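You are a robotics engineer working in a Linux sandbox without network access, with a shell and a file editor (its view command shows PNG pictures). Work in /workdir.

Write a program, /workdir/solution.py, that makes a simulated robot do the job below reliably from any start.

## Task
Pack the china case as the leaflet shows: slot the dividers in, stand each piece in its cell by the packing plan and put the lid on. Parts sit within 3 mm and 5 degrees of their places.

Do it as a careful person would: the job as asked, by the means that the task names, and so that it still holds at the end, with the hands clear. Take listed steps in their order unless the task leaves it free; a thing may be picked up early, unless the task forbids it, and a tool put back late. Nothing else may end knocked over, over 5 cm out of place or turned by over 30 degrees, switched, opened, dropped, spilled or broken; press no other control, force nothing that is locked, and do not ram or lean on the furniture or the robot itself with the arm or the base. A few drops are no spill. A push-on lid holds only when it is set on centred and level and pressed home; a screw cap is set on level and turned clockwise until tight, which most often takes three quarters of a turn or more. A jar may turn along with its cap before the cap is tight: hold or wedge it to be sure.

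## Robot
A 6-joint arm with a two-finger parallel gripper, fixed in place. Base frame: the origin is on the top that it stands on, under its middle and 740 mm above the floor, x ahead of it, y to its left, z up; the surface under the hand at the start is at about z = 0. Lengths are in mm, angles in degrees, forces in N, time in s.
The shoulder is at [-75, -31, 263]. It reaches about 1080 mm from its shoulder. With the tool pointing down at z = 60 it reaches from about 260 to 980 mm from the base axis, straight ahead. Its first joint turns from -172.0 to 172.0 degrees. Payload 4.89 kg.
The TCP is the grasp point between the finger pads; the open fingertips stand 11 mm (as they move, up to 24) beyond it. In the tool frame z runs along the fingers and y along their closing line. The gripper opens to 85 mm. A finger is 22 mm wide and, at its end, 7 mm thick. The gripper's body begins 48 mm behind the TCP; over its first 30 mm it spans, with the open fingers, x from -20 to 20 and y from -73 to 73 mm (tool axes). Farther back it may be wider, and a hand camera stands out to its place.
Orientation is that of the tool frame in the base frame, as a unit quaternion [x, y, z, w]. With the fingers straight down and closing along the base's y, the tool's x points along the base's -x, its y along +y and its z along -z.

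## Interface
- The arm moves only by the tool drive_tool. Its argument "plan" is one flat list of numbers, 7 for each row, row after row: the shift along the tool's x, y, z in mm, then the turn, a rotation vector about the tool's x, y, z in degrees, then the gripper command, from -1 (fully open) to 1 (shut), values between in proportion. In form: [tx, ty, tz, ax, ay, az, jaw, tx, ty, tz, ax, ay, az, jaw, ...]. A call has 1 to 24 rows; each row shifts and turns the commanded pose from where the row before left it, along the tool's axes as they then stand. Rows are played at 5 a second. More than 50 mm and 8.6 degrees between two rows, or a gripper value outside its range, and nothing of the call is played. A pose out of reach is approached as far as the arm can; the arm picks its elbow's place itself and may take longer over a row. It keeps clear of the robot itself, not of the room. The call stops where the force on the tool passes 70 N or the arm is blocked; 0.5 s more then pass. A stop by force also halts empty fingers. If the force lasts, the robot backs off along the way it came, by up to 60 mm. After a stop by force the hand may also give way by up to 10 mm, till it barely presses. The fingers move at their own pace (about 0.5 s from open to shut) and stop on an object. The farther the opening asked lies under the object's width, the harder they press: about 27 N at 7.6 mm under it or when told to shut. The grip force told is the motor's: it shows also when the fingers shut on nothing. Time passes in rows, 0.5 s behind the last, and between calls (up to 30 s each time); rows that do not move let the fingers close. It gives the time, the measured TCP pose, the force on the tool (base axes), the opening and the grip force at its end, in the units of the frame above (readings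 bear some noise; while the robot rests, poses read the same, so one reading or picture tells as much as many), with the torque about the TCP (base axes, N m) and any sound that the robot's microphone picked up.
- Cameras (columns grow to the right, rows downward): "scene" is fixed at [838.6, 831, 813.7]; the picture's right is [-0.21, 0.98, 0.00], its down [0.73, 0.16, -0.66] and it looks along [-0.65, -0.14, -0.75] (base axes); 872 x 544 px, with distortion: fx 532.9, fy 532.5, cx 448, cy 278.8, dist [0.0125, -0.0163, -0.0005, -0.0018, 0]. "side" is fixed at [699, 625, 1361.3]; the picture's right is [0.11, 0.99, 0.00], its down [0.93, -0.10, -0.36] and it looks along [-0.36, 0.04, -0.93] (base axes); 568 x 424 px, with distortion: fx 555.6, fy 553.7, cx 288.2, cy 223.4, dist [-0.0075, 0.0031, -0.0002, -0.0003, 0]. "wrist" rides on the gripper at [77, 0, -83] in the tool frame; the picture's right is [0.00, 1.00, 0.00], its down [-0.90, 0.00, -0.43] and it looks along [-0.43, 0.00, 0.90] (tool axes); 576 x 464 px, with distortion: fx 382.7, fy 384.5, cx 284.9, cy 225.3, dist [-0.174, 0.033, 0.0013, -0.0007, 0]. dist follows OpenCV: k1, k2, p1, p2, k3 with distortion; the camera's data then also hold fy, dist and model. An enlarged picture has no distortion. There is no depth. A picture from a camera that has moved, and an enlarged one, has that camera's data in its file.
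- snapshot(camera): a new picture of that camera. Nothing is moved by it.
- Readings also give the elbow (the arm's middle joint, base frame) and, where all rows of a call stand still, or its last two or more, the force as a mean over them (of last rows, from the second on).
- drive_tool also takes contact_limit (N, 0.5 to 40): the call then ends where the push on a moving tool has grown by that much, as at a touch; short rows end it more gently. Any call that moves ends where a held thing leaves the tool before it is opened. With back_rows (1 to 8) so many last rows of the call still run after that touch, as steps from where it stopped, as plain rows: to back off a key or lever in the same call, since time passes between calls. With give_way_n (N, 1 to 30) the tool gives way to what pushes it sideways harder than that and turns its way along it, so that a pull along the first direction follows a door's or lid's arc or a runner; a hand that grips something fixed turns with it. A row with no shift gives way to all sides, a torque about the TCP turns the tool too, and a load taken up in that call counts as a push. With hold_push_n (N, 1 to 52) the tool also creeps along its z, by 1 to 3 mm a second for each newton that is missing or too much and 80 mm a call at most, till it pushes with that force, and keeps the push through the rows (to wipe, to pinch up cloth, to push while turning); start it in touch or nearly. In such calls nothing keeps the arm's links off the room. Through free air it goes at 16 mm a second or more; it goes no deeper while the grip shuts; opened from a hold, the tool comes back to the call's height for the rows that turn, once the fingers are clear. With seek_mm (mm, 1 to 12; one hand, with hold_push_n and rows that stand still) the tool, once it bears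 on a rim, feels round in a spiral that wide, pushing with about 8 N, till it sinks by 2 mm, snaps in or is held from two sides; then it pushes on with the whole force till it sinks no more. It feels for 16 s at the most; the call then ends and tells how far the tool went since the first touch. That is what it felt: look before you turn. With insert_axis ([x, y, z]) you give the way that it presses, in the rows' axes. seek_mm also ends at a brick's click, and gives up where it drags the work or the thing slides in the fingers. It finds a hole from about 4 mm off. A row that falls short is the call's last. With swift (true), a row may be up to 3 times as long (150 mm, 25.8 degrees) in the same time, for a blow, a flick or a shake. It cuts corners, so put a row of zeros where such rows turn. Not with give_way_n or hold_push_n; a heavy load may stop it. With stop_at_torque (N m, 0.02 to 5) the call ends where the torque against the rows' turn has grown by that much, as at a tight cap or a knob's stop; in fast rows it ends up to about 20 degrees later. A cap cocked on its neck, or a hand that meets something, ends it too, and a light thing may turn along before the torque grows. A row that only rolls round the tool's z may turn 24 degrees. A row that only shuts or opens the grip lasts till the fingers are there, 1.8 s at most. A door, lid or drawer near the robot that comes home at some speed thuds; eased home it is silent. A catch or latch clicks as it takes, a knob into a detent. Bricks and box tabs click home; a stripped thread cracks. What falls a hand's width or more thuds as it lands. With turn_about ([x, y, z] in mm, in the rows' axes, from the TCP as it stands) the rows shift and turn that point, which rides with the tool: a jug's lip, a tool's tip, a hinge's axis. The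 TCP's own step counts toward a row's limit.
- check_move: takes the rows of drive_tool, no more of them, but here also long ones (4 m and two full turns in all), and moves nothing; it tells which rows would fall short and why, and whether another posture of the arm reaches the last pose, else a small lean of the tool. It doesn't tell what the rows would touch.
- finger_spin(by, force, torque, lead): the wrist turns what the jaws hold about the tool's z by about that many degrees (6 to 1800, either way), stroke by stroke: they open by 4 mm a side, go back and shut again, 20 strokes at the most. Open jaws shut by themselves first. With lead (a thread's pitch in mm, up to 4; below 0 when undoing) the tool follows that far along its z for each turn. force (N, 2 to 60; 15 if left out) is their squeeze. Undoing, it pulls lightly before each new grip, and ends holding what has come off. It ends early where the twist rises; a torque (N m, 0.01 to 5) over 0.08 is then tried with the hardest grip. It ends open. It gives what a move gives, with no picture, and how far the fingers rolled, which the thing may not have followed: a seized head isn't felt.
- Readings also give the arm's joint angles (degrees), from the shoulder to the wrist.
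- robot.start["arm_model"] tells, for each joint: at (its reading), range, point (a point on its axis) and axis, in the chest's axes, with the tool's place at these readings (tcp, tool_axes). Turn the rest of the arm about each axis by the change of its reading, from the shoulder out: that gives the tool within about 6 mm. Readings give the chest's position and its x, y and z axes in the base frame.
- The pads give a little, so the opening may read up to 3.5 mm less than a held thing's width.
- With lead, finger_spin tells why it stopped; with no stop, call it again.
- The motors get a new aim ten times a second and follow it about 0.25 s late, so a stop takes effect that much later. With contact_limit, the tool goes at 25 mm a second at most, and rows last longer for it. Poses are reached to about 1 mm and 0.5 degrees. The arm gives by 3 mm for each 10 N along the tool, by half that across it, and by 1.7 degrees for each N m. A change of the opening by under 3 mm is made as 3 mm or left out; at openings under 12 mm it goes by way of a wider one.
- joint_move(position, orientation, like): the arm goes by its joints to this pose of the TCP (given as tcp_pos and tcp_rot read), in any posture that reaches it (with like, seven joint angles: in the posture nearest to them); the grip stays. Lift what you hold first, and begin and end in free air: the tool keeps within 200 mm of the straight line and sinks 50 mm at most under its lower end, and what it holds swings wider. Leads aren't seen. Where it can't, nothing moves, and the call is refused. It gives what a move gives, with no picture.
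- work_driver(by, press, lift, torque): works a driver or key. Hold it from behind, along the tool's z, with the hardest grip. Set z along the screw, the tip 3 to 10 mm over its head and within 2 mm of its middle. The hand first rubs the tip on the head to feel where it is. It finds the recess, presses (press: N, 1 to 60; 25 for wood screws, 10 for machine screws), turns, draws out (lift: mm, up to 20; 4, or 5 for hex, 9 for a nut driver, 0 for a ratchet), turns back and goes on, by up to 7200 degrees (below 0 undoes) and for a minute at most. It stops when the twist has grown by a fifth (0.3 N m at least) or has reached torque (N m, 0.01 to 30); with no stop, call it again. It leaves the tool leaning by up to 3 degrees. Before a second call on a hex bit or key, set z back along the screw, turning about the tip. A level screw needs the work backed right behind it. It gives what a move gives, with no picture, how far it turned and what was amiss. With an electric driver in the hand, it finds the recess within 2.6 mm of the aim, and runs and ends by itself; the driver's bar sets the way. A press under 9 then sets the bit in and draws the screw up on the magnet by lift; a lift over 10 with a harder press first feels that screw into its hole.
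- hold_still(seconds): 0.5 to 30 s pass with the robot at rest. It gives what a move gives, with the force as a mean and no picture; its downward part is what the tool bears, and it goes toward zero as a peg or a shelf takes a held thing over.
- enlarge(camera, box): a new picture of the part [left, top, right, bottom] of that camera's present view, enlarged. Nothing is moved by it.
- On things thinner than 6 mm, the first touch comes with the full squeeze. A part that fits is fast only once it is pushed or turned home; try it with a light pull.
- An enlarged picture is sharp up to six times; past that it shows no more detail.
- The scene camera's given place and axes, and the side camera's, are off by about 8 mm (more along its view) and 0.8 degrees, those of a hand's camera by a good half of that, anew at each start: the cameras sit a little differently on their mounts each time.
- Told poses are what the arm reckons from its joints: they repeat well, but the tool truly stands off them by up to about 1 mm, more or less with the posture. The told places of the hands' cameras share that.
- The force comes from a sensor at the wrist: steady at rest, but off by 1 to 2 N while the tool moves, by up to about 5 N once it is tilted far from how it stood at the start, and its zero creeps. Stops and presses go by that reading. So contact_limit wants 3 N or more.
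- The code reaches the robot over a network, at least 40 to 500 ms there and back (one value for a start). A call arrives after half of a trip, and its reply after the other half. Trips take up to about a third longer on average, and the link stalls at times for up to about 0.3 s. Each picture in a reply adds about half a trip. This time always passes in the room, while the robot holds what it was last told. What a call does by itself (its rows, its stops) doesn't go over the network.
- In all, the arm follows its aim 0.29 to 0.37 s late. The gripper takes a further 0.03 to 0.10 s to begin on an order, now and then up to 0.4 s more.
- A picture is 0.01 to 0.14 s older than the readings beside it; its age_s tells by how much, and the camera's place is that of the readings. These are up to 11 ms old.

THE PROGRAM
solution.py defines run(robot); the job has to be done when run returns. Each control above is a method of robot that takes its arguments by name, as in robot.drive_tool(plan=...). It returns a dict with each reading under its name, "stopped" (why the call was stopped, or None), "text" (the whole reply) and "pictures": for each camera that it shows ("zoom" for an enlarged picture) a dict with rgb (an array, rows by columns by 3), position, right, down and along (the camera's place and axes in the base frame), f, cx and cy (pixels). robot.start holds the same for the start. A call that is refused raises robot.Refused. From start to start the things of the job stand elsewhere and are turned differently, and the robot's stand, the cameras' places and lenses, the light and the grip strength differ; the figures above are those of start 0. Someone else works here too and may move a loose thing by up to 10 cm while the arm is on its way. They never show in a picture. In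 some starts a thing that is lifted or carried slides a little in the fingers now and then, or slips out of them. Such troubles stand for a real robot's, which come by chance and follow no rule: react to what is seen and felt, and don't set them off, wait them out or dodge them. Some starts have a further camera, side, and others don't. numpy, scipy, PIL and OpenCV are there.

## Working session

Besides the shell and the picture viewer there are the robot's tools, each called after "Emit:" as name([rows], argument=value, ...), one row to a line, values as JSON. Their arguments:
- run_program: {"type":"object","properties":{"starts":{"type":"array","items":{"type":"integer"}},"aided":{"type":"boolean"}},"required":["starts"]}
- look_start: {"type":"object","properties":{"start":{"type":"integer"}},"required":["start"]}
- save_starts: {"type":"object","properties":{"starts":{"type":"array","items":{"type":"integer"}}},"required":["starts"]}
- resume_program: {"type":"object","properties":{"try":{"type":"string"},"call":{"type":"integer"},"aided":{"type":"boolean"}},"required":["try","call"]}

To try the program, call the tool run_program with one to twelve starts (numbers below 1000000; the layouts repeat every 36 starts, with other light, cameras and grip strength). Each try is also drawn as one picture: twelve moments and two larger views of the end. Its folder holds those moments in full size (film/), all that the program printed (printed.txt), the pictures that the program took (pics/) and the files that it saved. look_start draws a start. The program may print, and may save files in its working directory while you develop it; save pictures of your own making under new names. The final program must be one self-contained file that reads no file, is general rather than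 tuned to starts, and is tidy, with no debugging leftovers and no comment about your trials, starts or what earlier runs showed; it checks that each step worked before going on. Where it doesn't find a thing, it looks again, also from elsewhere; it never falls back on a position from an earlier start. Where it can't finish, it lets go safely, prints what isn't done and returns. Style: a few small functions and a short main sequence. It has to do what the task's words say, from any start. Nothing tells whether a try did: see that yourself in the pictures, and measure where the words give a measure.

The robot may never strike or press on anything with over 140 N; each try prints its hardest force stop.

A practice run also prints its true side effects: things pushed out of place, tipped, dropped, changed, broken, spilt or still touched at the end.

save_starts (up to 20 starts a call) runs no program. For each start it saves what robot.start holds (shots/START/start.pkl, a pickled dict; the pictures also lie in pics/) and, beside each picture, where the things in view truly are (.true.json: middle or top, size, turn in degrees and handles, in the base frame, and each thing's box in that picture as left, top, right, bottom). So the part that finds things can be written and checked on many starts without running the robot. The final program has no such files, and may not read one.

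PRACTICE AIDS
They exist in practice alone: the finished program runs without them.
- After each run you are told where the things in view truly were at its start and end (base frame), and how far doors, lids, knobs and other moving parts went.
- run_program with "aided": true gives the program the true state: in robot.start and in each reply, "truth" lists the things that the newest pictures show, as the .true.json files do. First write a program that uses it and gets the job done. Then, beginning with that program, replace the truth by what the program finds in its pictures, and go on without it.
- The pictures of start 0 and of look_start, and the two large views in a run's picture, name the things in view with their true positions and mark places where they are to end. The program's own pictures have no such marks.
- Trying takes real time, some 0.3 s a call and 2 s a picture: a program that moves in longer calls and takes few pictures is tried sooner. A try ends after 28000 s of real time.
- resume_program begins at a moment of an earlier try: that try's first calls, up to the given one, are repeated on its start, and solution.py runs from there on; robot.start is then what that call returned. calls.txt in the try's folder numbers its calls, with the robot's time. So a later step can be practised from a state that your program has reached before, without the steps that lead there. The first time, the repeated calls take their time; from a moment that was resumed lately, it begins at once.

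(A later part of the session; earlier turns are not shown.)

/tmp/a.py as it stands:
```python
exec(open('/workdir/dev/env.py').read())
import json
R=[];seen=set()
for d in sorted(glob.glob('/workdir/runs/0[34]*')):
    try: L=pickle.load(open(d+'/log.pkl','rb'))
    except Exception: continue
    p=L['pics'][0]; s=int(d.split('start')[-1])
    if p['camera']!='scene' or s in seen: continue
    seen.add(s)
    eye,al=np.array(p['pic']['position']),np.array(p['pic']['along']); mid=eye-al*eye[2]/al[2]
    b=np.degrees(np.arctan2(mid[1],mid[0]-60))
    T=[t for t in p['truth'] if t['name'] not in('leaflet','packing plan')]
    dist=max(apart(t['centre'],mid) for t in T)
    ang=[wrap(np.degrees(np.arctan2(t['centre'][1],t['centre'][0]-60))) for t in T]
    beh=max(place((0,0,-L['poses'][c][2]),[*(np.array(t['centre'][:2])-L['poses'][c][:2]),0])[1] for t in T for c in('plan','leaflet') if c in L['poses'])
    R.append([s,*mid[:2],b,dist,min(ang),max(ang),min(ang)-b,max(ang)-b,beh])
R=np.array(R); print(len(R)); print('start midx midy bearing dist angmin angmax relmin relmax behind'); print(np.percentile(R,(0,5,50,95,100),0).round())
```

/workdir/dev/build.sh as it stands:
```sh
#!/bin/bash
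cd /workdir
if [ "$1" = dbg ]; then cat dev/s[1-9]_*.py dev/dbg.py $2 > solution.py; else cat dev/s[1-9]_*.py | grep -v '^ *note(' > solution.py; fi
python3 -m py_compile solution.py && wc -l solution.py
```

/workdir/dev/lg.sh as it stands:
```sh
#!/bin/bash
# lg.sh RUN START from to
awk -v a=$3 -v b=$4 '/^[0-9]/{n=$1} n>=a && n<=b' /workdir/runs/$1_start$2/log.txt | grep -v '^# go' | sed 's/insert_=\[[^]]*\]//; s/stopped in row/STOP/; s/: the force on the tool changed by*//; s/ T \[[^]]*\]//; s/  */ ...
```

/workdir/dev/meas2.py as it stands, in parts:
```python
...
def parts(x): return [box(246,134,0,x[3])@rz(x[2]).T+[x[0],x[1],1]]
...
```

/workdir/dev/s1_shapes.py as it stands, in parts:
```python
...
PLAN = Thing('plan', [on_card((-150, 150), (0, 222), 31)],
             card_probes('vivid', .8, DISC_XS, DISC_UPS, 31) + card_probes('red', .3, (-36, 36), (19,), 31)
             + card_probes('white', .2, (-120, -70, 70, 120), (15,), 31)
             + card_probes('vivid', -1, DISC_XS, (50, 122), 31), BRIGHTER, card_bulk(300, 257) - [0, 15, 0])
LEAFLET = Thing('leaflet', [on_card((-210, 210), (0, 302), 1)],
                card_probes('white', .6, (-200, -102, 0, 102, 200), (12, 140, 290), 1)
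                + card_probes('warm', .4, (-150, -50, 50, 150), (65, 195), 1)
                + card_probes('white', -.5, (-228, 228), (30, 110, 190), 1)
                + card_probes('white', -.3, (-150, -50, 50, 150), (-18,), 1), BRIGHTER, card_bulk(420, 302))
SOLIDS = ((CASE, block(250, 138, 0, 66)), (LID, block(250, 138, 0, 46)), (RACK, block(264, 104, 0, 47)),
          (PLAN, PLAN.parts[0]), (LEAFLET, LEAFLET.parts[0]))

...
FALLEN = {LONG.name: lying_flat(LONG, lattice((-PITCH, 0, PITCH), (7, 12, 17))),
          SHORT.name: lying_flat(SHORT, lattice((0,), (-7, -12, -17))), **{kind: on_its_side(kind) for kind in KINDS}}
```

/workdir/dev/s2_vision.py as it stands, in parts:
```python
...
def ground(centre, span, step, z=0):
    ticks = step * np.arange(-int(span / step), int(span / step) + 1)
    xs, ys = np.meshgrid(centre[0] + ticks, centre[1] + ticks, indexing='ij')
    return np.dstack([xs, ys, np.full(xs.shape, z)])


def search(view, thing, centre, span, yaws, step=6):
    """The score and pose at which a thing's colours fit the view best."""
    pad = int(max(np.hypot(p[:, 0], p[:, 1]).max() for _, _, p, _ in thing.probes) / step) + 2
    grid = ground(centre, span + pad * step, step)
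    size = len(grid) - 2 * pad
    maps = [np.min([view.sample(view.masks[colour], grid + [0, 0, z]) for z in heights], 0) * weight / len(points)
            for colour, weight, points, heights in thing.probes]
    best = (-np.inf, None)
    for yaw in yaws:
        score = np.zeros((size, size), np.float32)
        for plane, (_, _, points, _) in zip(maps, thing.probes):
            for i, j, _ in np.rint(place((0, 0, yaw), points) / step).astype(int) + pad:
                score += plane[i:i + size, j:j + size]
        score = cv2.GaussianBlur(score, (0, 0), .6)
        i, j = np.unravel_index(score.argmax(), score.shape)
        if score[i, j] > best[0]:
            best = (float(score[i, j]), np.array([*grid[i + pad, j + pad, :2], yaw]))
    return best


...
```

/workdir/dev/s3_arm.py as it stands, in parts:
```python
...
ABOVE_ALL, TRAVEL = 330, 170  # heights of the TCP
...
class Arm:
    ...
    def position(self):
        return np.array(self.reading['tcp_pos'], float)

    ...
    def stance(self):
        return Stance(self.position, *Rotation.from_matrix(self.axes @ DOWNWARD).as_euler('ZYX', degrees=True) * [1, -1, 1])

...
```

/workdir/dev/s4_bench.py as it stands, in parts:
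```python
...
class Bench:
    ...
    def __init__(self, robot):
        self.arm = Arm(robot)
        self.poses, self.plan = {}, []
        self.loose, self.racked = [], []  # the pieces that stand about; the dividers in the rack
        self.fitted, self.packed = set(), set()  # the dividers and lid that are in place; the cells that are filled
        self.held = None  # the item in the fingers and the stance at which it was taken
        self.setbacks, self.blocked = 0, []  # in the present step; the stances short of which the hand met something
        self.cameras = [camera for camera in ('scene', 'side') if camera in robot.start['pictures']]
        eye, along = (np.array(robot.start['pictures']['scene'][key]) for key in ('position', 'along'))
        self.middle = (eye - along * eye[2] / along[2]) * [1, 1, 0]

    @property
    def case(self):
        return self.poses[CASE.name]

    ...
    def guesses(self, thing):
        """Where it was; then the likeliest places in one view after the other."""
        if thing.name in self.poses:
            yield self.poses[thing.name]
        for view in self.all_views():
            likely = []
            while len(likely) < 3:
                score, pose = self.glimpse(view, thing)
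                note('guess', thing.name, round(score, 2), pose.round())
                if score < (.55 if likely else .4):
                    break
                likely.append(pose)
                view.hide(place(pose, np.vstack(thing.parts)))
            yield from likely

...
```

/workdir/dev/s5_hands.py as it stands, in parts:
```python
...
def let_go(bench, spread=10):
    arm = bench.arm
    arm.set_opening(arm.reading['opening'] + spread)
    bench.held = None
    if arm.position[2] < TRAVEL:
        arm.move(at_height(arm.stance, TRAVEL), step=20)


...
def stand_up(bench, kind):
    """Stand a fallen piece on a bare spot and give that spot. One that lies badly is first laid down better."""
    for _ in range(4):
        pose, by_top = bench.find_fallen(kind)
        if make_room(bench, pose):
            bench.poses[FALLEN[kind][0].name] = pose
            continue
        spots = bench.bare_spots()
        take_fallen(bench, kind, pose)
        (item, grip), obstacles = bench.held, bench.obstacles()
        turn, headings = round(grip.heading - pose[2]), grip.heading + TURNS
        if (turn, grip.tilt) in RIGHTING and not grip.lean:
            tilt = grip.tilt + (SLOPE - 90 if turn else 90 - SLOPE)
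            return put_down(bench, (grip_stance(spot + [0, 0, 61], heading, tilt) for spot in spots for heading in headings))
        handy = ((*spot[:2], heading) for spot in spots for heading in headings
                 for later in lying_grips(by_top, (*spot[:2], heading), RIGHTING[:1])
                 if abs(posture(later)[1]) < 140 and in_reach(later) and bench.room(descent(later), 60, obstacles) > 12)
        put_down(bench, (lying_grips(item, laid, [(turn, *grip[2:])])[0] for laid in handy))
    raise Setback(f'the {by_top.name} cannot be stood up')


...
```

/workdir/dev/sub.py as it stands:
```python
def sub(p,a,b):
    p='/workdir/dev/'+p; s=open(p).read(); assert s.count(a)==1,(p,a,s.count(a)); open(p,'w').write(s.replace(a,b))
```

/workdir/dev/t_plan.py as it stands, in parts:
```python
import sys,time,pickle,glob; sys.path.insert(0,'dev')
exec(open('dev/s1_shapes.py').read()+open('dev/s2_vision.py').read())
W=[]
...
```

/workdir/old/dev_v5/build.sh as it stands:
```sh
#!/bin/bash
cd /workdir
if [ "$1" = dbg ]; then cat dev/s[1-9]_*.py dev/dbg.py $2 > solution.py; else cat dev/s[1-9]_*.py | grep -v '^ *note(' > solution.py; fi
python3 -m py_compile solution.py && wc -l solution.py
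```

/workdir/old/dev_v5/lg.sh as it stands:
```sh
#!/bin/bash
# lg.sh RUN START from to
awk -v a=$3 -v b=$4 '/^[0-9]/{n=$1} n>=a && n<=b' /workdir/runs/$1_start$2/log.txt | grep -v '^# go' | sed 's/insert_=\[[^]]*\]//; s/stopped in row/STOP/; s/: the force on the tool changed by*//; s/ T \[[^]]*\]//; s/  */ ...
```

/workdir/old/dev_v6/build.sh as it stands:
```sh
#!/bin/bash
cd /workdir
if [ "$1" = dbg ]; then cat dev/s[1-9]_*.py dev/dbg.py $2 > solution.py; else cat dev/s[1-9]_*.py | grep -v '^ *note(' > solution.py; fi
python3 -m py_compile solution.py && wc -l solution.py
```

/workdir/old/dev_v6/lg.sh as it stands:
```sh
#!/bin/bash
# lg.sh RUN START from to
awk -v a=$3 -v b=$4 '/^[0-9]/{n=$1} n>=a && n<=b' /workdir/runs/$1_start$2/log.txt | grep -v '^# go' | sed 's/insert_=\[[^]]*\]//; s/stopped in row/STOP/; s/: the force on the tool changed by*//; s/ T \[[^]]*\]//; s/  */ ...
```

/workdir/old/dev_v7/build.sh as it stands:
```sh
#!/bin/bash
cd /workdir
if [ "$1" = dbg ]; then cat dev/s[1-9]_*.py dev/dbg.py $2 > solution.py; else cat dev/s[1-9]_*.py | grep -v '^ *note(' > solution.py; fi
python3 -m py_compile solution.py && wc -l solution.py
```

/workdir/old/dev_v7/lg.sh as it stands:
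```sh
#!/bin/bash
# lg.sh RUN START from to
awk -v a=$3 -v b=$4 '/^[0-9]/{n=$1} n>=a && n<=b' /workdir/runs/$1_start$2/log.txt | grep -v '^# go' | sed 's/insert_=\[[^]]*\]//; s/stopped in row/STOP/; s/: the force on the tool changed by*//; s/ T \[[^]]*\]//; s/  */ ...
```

```bash
cd /workdir && sed -i "s/    R.append(\[s,/    beh=max(apart(L['poses'][c],mid) for c in('plan','leaflet') if c in L['poses'])\n    R.append([s,/" /tmp/a.py && python3 /tmp/a.py | tail -2 && python3 - <<'E'
exec(open('/workdir/dev/sub.py').read())
sub('s1_shapes.py',"          (PLAN, PLAN.parts[0]), (LEAFLET, LEAFLET.parts[0]))",
"          *((card, np.vstack([card.parts[0], card.parts[0] * [1.3, 2.5, 0]])) for card in (PLAN, LEAFLET)))  # with their shade")
sub('s2_vision.py',"""    best = (-np.inf, None)
    for yaw in yaws:
        score = np.zeros((size, size), np.float32)
""","""    best, too_far = (-np.inf, None), np.linalg.norm(ground((0, 0), span, step), axis=2) > span + step
    for yaw in yaws:
        score = np.float32(-1) * too_far
""")
sub('s2_vision.py','''"""The score and pose at which a thing's colours fit the view best."""''','''"""The score and pose at which a thing's colours fit the view best, within span of centre."""''')
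sub('s4_bench.py',"""        if thing.name in self.poses:
            yield self.poses[thing.name]
        for view""","""        if thing.name in self.poses:
            yield self.poses[thing.name]
        elif thing.bulk is None:
            yield np.array([*self.left_at[:2], self.arm.stance.heading - 90])
        for view""")
sub('s4_bench.py','''"""Where it was; then''','''"""Where it was or was lost; then''')
sub('s4_bench.py',"""[1, 1, 0]

    @property
    def case""","""[1, 1, 0]
        self.left_at = self.middle  # where the hand last let go

    @property
    def case""")
sub('s5_hands.py',"    bench.held = None\n    if arm.position[2] < TRAVEL","    bench.held, bench.left_at = None, arm.position\n    if arm.position[2] < TRAVEL")
sub('s5_hands.py',"            bench.poses[FALLEN[kind][0].name] = pose\n","            bench.left_at = pose\n")
E
grep -n "def ground" -A4 dev/s2_vision.py; cat dev/t_fall.py | head -30; cat dev/x_piece.py
```

```text
 [4051.  724.   79.    8.  513.  -30.   35.  -18.   45.  433.]
 [4055.  804.  682.   87.  540.   61.  113.  -12.   61.  475.]]
71:def ground(centre, span, step, z=0):
72-    ticks = step * np.arange(-int(span / step), int(span / step) + 1)
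73-    xs, ys = np.meshgrid(centre[0] + ticks, centre[1] + ticks, indexing='ij')
74-    return np.dstack([xs, ys, np.full(xs.shape, z)])
75-
exec(open('/workdir/dev/env.py').read())
from types import SimpleNamespace as NS
from multiprocessing import Pool
D=pickle.load(open('/workdir/dev/fall.pkl','rb'))
def one(i):
    global note
    d=D[i]; Q=[]
    note=lambda *a:Q.append(a[2].max())
    b=NS(arm=NS(position=d['pos'],axes=d['axes']),poses=d['known'],loose=[NS(foot=f) for f in d['standing']])
    thing=FALLEN[d['key']][0]; v=Bench.cleared(b,View(d['pic'],d['mount']),thing)
    pose,sure=pin_down(v,thing,d['guess'])
    near=min((apart(t,d['guess']) for t in d['true']),default=999); err=min((apart(t,pose) for t in d['true']),default=999)
    return d['id'],d['key'],Q[0],err,near
with Pool(8) as P: R=P.map(one,range(len(D)))
good=[r for r in R if r[3]<5]; bad=[r for r in R if r[3]>=5]
print(len(good),'good q',np.percentile([r[2] for r in good],[0,5,10,25,50]).round(2),'| bad',len(bad),np.percentile([r[2] for r in bad],[50,90,100]).round(2))
print('low good:',' '.join('%s/%s %.2f'%(r[0],r[1][:3],r[2]) for r in sorted(good,key=lambda r:r[2])[:8]))
print('high bad:',' '.join('%s/%s %.2f e%.0f'%(r[0],r[1][:3],r[2],r[3]) for r in sorted(bad,key=lambda r:-r[2])[:8]))
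print('missed near:',' '.join('%s/%s %.2f e%.0f'%(r[0],r[1][:3],r[2],r[3]) for r in bad if r[4]<60))
# practice: let each piece fall over where it stands
STEPS[:] = STEPS[:2] + [STEPS[i] for i in (6, 7, 8, 9, 10, 12, 13)]
_take, DROPPED = take, {}
def take(bench, item, stance, **k):
    if not any(item is x.item for x in KINDS.values()) or k or DROPPED.get(len(bench.packed)): return _take(bench, item, stance, **k)
    DROPPED[len(bench.packed)] = 1; arm = bench.arm
    _take(bench, item, stance)
    rng = np.random.default_rng(int(abs(stance.position[0])))
    opts = [grip_stance(stance.position * [1, 1, 0] + [*rng.uniform(-50, 50, 2), z], stance.heading + rng.uniform(-180, 180), stance.tilt + t) for z in (55, 70, 90) for _ in range(30) for t in (-55, 55) if abs(stance.tilt + t) < 78]
    bench.held = None
    bench.go(bench.choose(opts, 75, 14)); arm.set_opening(75)
    raise Setback('TEST drop')
_claim = Bench.claim_piece
def claim(self, kind):
    if DROPPED.get(len(self.packed)) == 1:
        DROPPED[len(self.packed)] = 2; return None
    return _claim(self, kind)
Bench.claim_piece = claim
```

```bash
cd /workdir && for f in x_end x_piece x_wall; do cat >> dev/$f.py <<'E'
_require = require
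def require(c, why):
    if 'overlooked' not in why: _require(c, why)
E
done; dev/build.sh dbg dev/x_end.py
```

```text
1524 solution.py
```

Emit:
run_program(starts=[1,22,28,33], aided=true)

```text
start 1: the program ran to its end; ended at 804 s after 620 calls; force stops 0; side effects: none; picture: runs/042_start1/film.png
truly, at the start (base frame, mm): china case middle [542.0, -221.0, 25.0], turned -48.0 degrees; long divider middle [542.0, 48.0, 26.0], turned -50.0 degrees; short divider middle [441.0, 60.0, 26.0], turned -50.0 degrees; short divider middle [535.0, -52.0, 26.0], turned -50.0 degrees; short divider middle [515.0, 26.0, 26.0], turned -50.0 degrees; egg cup middle [663.0, -111.0, 31.0], turned -85.0 degrees; egg cup middle [642.0, -519.0, 31.0], turned -30.0 degrees; egg cup middle [766.0, -291.0, 31.0], turned 85.0 degrees; egg cup middle [752.0, -150.0, 31.0], turned -65.0 degrees; cordial cup middle [479.0, -379.0, 32.0], turned -37.0 degrees; cordial cup middle [913.0, -406.0, 32.0], turned -143.0 degrees; salt shaker middle [750.0, -460.0, 33.0], turned 139.0 degrees; pepper shaker middle [445.0, -469.0, 33.0], turned -177.0 degrees; china case lid middle [284.0, -14.0, 33.0], turned -41.0 degrees
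truly, at the end (base frame, mm): china case middle [542.0, -221.0, 25.0], turned -48.0 degrees; long divider middle [542.0, 48.0, 26.0], turned -50.0 degrees; short divider middle [441.0, 60.0, 26.0], turned -50.0 degrees; short divider middle [535.0, -52.0, 26.0], turned -50.0 degrees; short divider middle [515.0, 26.0, 26.0], turned -50.0 degrees; egg cup middle [618.0, -264.0, 39.0], turned 105.0 degrees; egg cup middle [642.0, -519.0, 31.0], turned -30.0 degrees; egg cup middle [503.0, -219.0, 39.0], turned -57.0 degrees; egg cup middle [752.0, -150.0, 31.0], turned -65.0 degrees; cordial cup middle [539.0, -261.0, 40.0], turned -3.0 degrees; cordial cup middle [913.0, -406.0, 32.0], turned -143.0 degrees; salt shaker middle [750.0, -460.0, 33.0], turned 139.0 degrees; pepper shaker middle [543.0, -181.0, 41.0], turned -157.0 degrees; china case lid middle [284.0, -14.0, 33.0], turned -41.0 degrees; divider rack middle [515.0, 26.0, 9.0], turned -50.0 degrees

start 22: the program ran to its end; ended at 716 s after 647 calls; force stops 0; side effects: none; picture: runs/042_start22/film.png
truly, at the start (base frame, mm): china case middle [691.0, 165.0, 25.0], turned -46.0 degrees; long divider middle [929.0, 245.0, 26.0], turned -148.0 degrees; short divider middle [955.0, 343.0, 26.0], turned -148.0 degrees; short divider middle [830.0, 267.0, 26.0], turned -148.0 degrees; short divider middle [911.0, 275.0, 26.0], turned -148.0 degrees; egg cup middle [420.0, 38.0, 31.0], turned -50.0 degrees; egg cup middle [423.0, -299.0, 31.0], turned -105.0 degrees; egg cup middle [229.0, -64.0, 31.0], turned -80.0 degrees; egg cup middle [330.0, 68.0, 31.0], turned 75.0 degrees; cordial cup middle [499.0, -59.0, 32.0], turned -91.0 degrees; cordial cup middle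 [552.0, 112.0, 32.0], turned 47.0 degrees; salt shaker middle [272.0, -158.0, 33.0], turned -37.0 degrees; pepper shaker middle [589.0, 24.0, 33.0], turned -45.0 degrees; china case lid middle [768.0, 462.0, 33.0], turned -161.0 degrees
truly, at the end (base frame, mm): china case middle [691.0, 165.0, 25.0], turned -46.0 degrees; long divider middle [931.0, 244.0, 26.0], turned -148.0 degrees; short divider middle [955.0, 342.0, 26.0], turned -148.0 degrees; short divider middle [833.0, 262.0, 26.0], turned -148.0 degrees; short divider middle [912.0, 274.0, 26.0], turned -148.0 degrees; egg cup middle [769.0, 124.0, 39.0], turned -2.0 degrees; egg cup middle [423.0, -299.0, 31.0], turned -105.0 degrees; egg cup middle [767.0, 235.0, 29.0], turned -49.0 degrees; egg cup middle [651.0, 166.0, 39.0], turned 31.0 degrees; cordial cup middle [499.0, -59.0, 32.0], turned -91.0 degrees; cordial cup middle [613.0, 207.0, 40.0], turned 107.0 degrees; salt shaker middle [272.0, -158.0, 33.0], turned -37.0 degrees; pepper shaker middle [692.0, 204.0, 41.0], turned 172.0 degrees; china case lid middle [768.0, 462.0, 33.0], turned -161.0 degrees; packing plan middle [647.0, -137.0, 113.0], turned -141.0 degrees; leaflet middle [987.0, 62.0, 133.0], turned -135.0 degrees

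start 28: the program ran to its end; ended at 870 s after 659 calls; force stops 0; side effects: none; picture: runs/042_start28/film.png
truly, at the start (base frame, mm): china case middle [539.0, -291.0, 25.0], turned -46.0 degrees; long divider middle [458.0, 40.0, 26.0], turned -55.0 degrees; short divider middle [359.0, 61.0, 26.0], turned -55.0 degrees; short divider middle [441.0, -60.0, 26.0], turned -55.0 degrees; short divider middle [429.0, 20.0, 26.0], turned -55.0 degrees; egg cup middle [684.0, -206.0, 31.0], turned -4.0 degrees; egg cup middle [932.0, -489.0, 31.0], turned 66.0 degrees; egg cup middle [719.0, -273.0, 31.0], turned -145.0 degrees; egg cup middle [789.0, -615.0, 31.0], turned 73.0 degrees; cordial cup middle [675.0, -533.0, 32.0], turned 124.0 degrees; cordial cup middle [549.0, -535.0, 32.0], turned 28.0 degrees; salt shaker middle [730.0, -402.0, 33.0], turned 13.0 degrees; pepper shaker middle [617.0, -624.0, 33.0], turned 96.0 degrees; china case lid middle [256.0, -172.0, 33.0], turned -70.0 degrees
truly, at the end (base frame, mm): china case middle [539.0, -291.0, 25.0], turned -46.0 degrees; long divider middle [458.0, 40.0, 26.0], turned -55.0 degrees; short divider middle [359.0, 61.0, 26.0], turned -55.0 degrees; short divider middle [441.0, -60.0, 26.0], turned -55.0 degrees; short divider middle [429.0, 20.0, 26.0], turned -55.0 degrees; egg cup middle [617.0, -332.0, 39.0], turned -145.0 degrees; egg cup middle [932.0, -489.0, 31.0], turned 66.0 degrees; egg cup middle [719.0, -273.0, 31.0], turned -145.0 degrees; egg cup middle [578.0, -291.0, 39.0], turned 70.0 degrees; cordial cup middle [675.0, -533.0, 32.0], turned 124.0 degrees; cordial cup middle [537.0, -332.0, 40.0], turned -73.0 degrees; salt shaker middle [730.0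, -402.0, 33.0], turned 13.0 degrees; pepper shaker middle [540.0, -252.0, 41.0], turned 135.0 degrees; china case lid middle [256.0, -172.0, 33.0], turned -70.0 degrees

start 33: the program ran to its end; ended at 780 s after 592 calls; force stops 0; side effects: none; picture: runs/042_start33/film.png
truly, at the start (base frame, mm): china case middle [492.0, -397.0, 25.0], turned -85.0 degrees; long divider middle [376.0, -56.0, 26.0], turned -48.0 degrees; short divider middle [275.0, -50.0, 26.0], turned -48.0 degrees; short divider middle [374.0, -157.0, 26.0], turned -48.0 degrees; short divider middle [350.0, -80.0, 26.0], turned -48.0 degrees; egg cup middle [624.0, -262.0, 31.0], turned -44.0 degrees; egg cup middle [873.0, -518.0, 31.0], turned 97.0 degrees; egg cup middle [532.0, -633.0, 31.0], turned 17.0 degrees; egg cup middle [752.0, -530.0, 31.0], turned 49.0 degrees; cordial cup middle [635.0, -654.0, 32.0], turned 127.0 degrees; cordial cup middle [654.0, -506.0, 32.0], turned 29.0 degrees; salt shaker middle [613.0, -573.0, 33.0], turned 85.0 degrees; pepper shaker middle [447.0, -684.0, 33.0], turned 42.0 degrees; china case lid middle [187.0, -282.0, 33.0], turned -61.0 degrees
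truly, at the end (base frame, mm): china case middle [492.0, -397.0, 25.0], turned -85.0 degrees; long divider middle [376.0, -56.0, 26.0], turned -48.0 degrees; short divider middle [275.0, -50.0, 26.0], turned -48.0 degrees; short divider middle [374.0, -157.0, 26.0], turned -48.0 degrees; short divider middle [350.0, -80.0, 26.0], turned -48.0 degrees; egg cup middle [526.0, -478.0, 39.0], turned -88.0 degrees; egg cup middle [873.0, -518.0, 31.0], turned 97.0 degrees; egg cup middle [462.0, -370.0, 39.0], turned -113.0 degrees; egg cup middle [752.0, -530.0, 31.0], turned 49.0 degrees; cordial cup middle [635.0, -654.0, 32.0], turned 127.0 degrees; cordial cup middle [467.0, -426.0, 40.0], turned 68.0 degrees; salt shaker middle [613.0, -573.0, 33.0], turned 85.0 degrees; pepper shaker middle [518.0, -367.0, 41.0], turned 26.0 degrees; china case lid middle [187.0, -282.0, 33.0], turned -61.0 degrees
```

```bash
cd /workdir && python3 dev/ver.py 042 10 | cut -d'|' -f2 | cut -c1-320; dev/lg.sh 042 22 60 330 140 | grep '^#\|STOP' | grep -v '^# NO\|pin case' | head -60
```

```text
 68:yellow egg cup is no longer there; 124: drop; 277: drop; 406: drop; 535: drop
 116: drop; 166:fingers missed the yellow egg cup; 260: drop; 397: drop; 543: drop
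 110: drop; 285: drop; 434: drop; 573: drop
 110: drop; 206:fingers missed the blue egg cup; 287:fallen blue egg cup is not to be seen; 372: drop; 504: drop
# pin lid [1.75 1.75 1.75] [768. 462. 18.5]
# pieces red(551,112) yellow(223,-66) blue(420,38) dark(589,24) red(498,-59) yellow(325,67) white(270,-159)
# sits [-7.2 -5.8] yellow 0.13 0.15
# approach [229. -65. 67.] [ 4. -30. 0.]
# gripped yellow egg cup
# pin fallen yellow egg cup [0.16 0.25 0.15] [ 660.6 -26.9 -114.7]
# pin fallen yellow egg cup [0.26 0.26 0.23] [ 662.9 -45.7 -136. ]
# guess fallen yellow egg cup 1.01 [554. 346. 155.]
# guess fallen yellow egg cup 0.46 [518. 316. 315.]
# pin fallen yellow egg cup [1.88 1.85 1.27] [552.8 336.5 179.8]
# approach [547. 337. 33.] [180. 0. 0.]
# gripped yellow egg cup
114 t127 r10 contact=3 [761. 231.6 36.4] h-136.5 F [-0.2, 0.8, 1.2] o 44.0 STOP 5 | egg cup [-6.7 0.3 -7.4] yaw 79 tilt 104
# placed 3.4
# SETBACK TEST drop
# sits [-0.4 -6.3] yellow 0.07 0.31
# pin fallen yellow egg cup [1.17 1.03 0.91] [ 766.8 223.2 -235.6]
# guess fallen yellow egg cup 0.7 [764. 238. 110.]
# guess fallen yellow egg cup 0.43 [ 428. -284. 75.]
# pin fallen yellow egg cup [1.24 1.09 0.76] [762.1 218.3 121.7]
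# guess fallen yellow egg cup 0.37 [ 416. -302. 45.]
# guess fallen yellow egg cup 0.97 [752. 232. 315.]
# guess fallen yellow egg cup 0.23 [920. 46. 5.]
# pin fallen yellow egg cup [1.12 1.3 0.85] [764.8 220.8 124.4]
# approach [761. 221. 30.] [214. 38. 12.]
# SETBACK the fingers missed the yellow egg cup
# sits [ 3.3 -7.6] yellow 0.1 0.2
# approach [326. 65. 69.] [-46. -10. 0.]
# gripped yellow egg cup
# still [ 0.45 0.99 -0.07] [0.79]
# slid yellow egg cup [ 1.3 -0. -1.4 -0. ] 0.85 -10
197 t201 r10 contact=3 [650.9 163.4 77.6] h-91.5 F [0.3, -0.6, 1.0] o 44.4 STOP 7 | egg cup [ -2.6 0. -38.6] yaw -59 tilt 0
# placed -0.6
# sits [-1. 0.3] yellow 0.9 0.94
# sits [5.9 7.7] blue 0.15 0.23
# approach [420. 38. 69.] [-136. 0. 0.]
# gripped blue egg cup
# pin fallen blue egg cup [ 0.29 -0.22 0.29] [ 637.4 148.8 -232.6]
# guess fallen blue egg cup 1.0 [ 410. -350. 80.]
# guess fallen blue egg cup 0.95 [566. 346. 20.]
# guess fallen blue egg cup 0.76 [530. 304. 295.]
# pin fallen blue egg cup [-0.95 -0.77 -0.77] [ 290.1 -289.9 -100. ]
# pin fallen blue egg cup [-0.99 -0.01 0.33] [ 188.9 -417.8 -46. ]
# pin fallen blue egg cup [1.04 1.67 1.16] [ 557.7 325.7 -135.1]
# approach [553. 322. 33.] [-135. 0. 0.]
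# gripped blue egg cup
258 t268 r11 contact=3 [737. 553.6 33.4] h-71.8 F [0.1, -1.0, 0.3] o 44.0 STOP 9 | egg cup [ -8. -0.5 -13.4] yaw -89 tilt 87
# placed 0.4
# SETBACK TEST drop
# sits [-1. 2.1] blue 0.24 0.34
# pin fallen blue egg cup [1.31 1.19 1.66] [734.6 559.6 286.9]
# approach [736. 554. 33.] [287. 0. 0.]
# gripped blue egg cup
294 t315 r10 contact=3 [523.7 318.8 33.2] h-112.8 F [-0.4, -0.2, 1.4] o 44.0 STOP 8 | egg cup [ -7.9 0.2 -13.2] yaw 90 tilt 88
# placed 0.2
# pin fallen blue egg cup [0.05 1.45 0.56] [ 526.5 324.8 -112.9]
# approach [513. 293. 30.] [-113. -50. 0.]
# gripped blue egg cup
315 t342 r10 contact=3 [468.2 121.2 68.8] h-112.8 F [-0.1, 0.1, 1.4] o 44.9 STOP 9 | egg cup [ 7.5 0.8 -37.8] yaw 90 tilt 1
# placed -1.8
```

View /workdir/runs/042_start22/film.png

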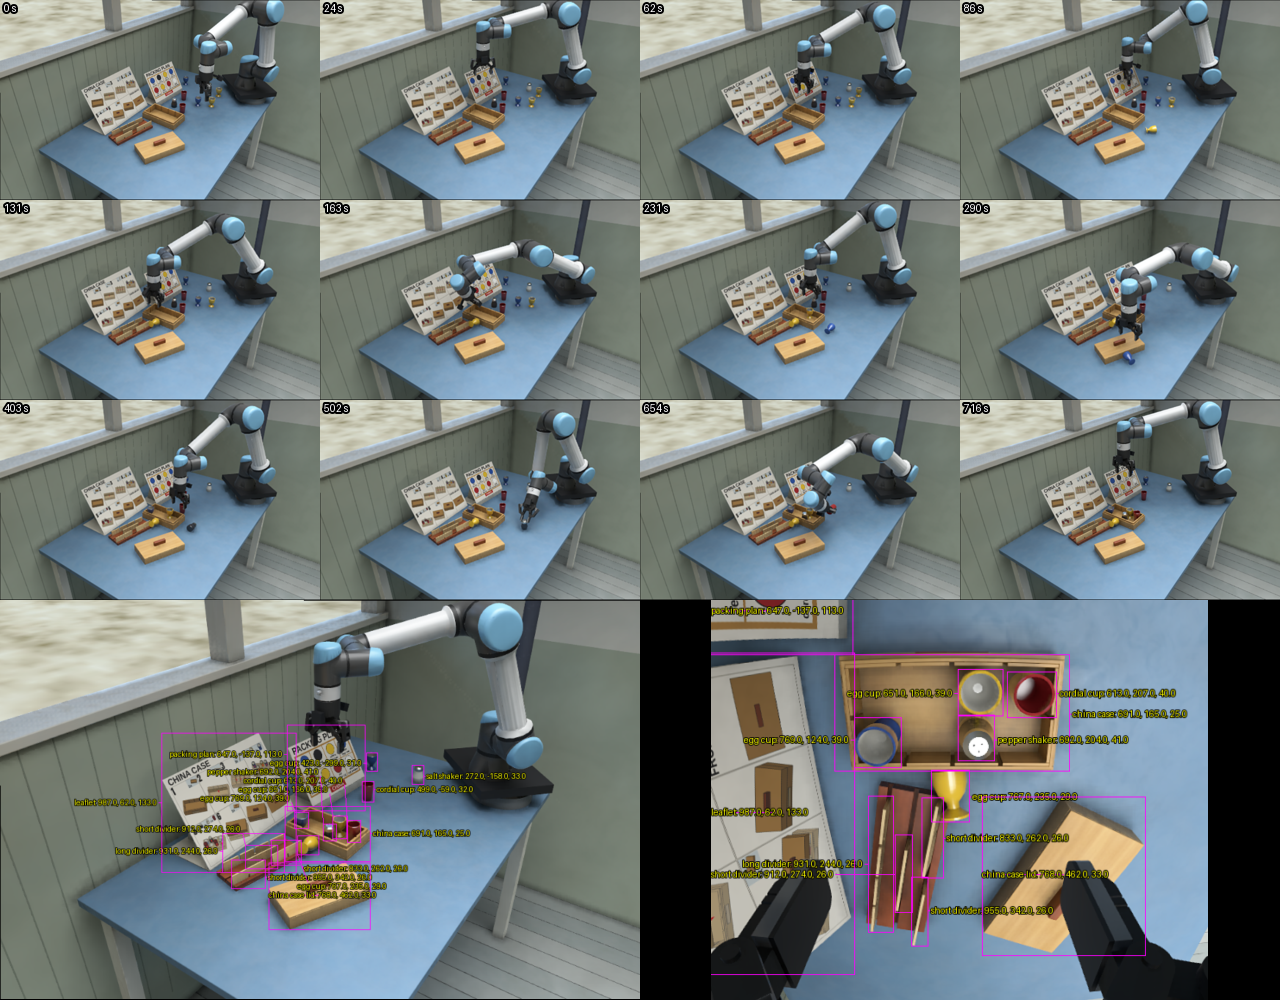

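```bash
cd /workdir && dev/lg.sh 042 33 165 330 140 | grep '^#\|STOP' | grep -v '^# NO\|pin case\|guess' | head -30; dev/lg.sh 042 33 203 207 200
```

```text
# approach [ 274. -551. 69.] [-174. 0. 0.]
# gripped yellow egg cup
# still [0.56 0.09 0.02] [0.8]
# slid yellow egg cup [-0.4 -0. -1. 0. ] 0.93 0
185 t240 r10 contact=3 [ 461.2 -371. 78. ] h-130.8 F [-0.4, -0.2, 0.5] o 44.8 STOP 8 | egg cup [ -1.3 -0. -39. ] yaw 18 tilt 0
# placed -0.0
# sits [-1. 0.8] yellow 0.91 0.87
# sits [ 8.2 -3.4] blue 0.17 0.26
# approach [ 623. -262. 69.] [-175. 0. 0.]
# SETBACK the fingers missed the blue egg cup
# sits [ 8.2 -4.3] blue 0.2 0.27
# pin fallen blue egg cup [0.06 0.33 0.47] [ 657.1 -221.1 -214. ]
# pin fallen blue egg cup [0.43 0.54 0.53] [ 695.2 -213.1 -330.5]
# pin fallen blue egg cup [0.16 0.16 0.09] [227.9 -45.7 135.7]
# pin fallen blue egg cup [0.5 0.39 0.51] [ 40.1 -620. 137.7]
# pin fallen blue egg cup [ 0.54 -0.78 -0.78] [ 42. -622. 136.5]
# SETBACK the fallen blue egg cup is not to be seen
# sits [ 1.1 -3.2] blue 0.23 0.24
# approach [ 592. -304. 69.] [4. 0. 0.]
# gripped blue egg cup
# still [ 0.05 0.06 -0.02] [0.8]
# slid blue egg cup [-0. 0. -0.5 0. ] 0.87 0
317 t392 r10 contact=3 [ 526.3 -478.3 77.2] h-40.2 F [-0.1, -0.3, 0.4] o 44.5 STOP 8 | egg cup [ -0.4 0. -38.2] yaw -48 tilt 1
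# placed -0.3
# sits [-1.2 -0.1] blue 0.88 0.88
# sits [6.8 7.2] dark 0.13 0.21
# approach [ 446. -684. 69.] [4. 0. 0.]
203 pic scene 
204 t256 r1 [ 622.9 -261.1 113.7] h-175.1 F [-0.2, 0.1, 0.2] o 61.2 
205 t259 r9 contact=4 [ 622.9 -262.7 69. ] h-175.1 F [-0.4, 0.0, 0.2] o 61.2 
206 t261 r1 [ 622.9 -262.6 69. ] h-175.1 F [-0.3, -0.1, 0.2] o 0.0 | egg cup [ 33.4 39.7 -38. ] yaw -49 tilt 0
# SETBACK the fingers missed the blue egg cup
207 t262 r1 [ 622.9 -262.6 69. ] h-175.1 F [-0.3, 0.2, 0.1] o 14.1 
```

```bash
cd /workdir && dev/build.sh dbg
```

```text
1491 solution.py
```

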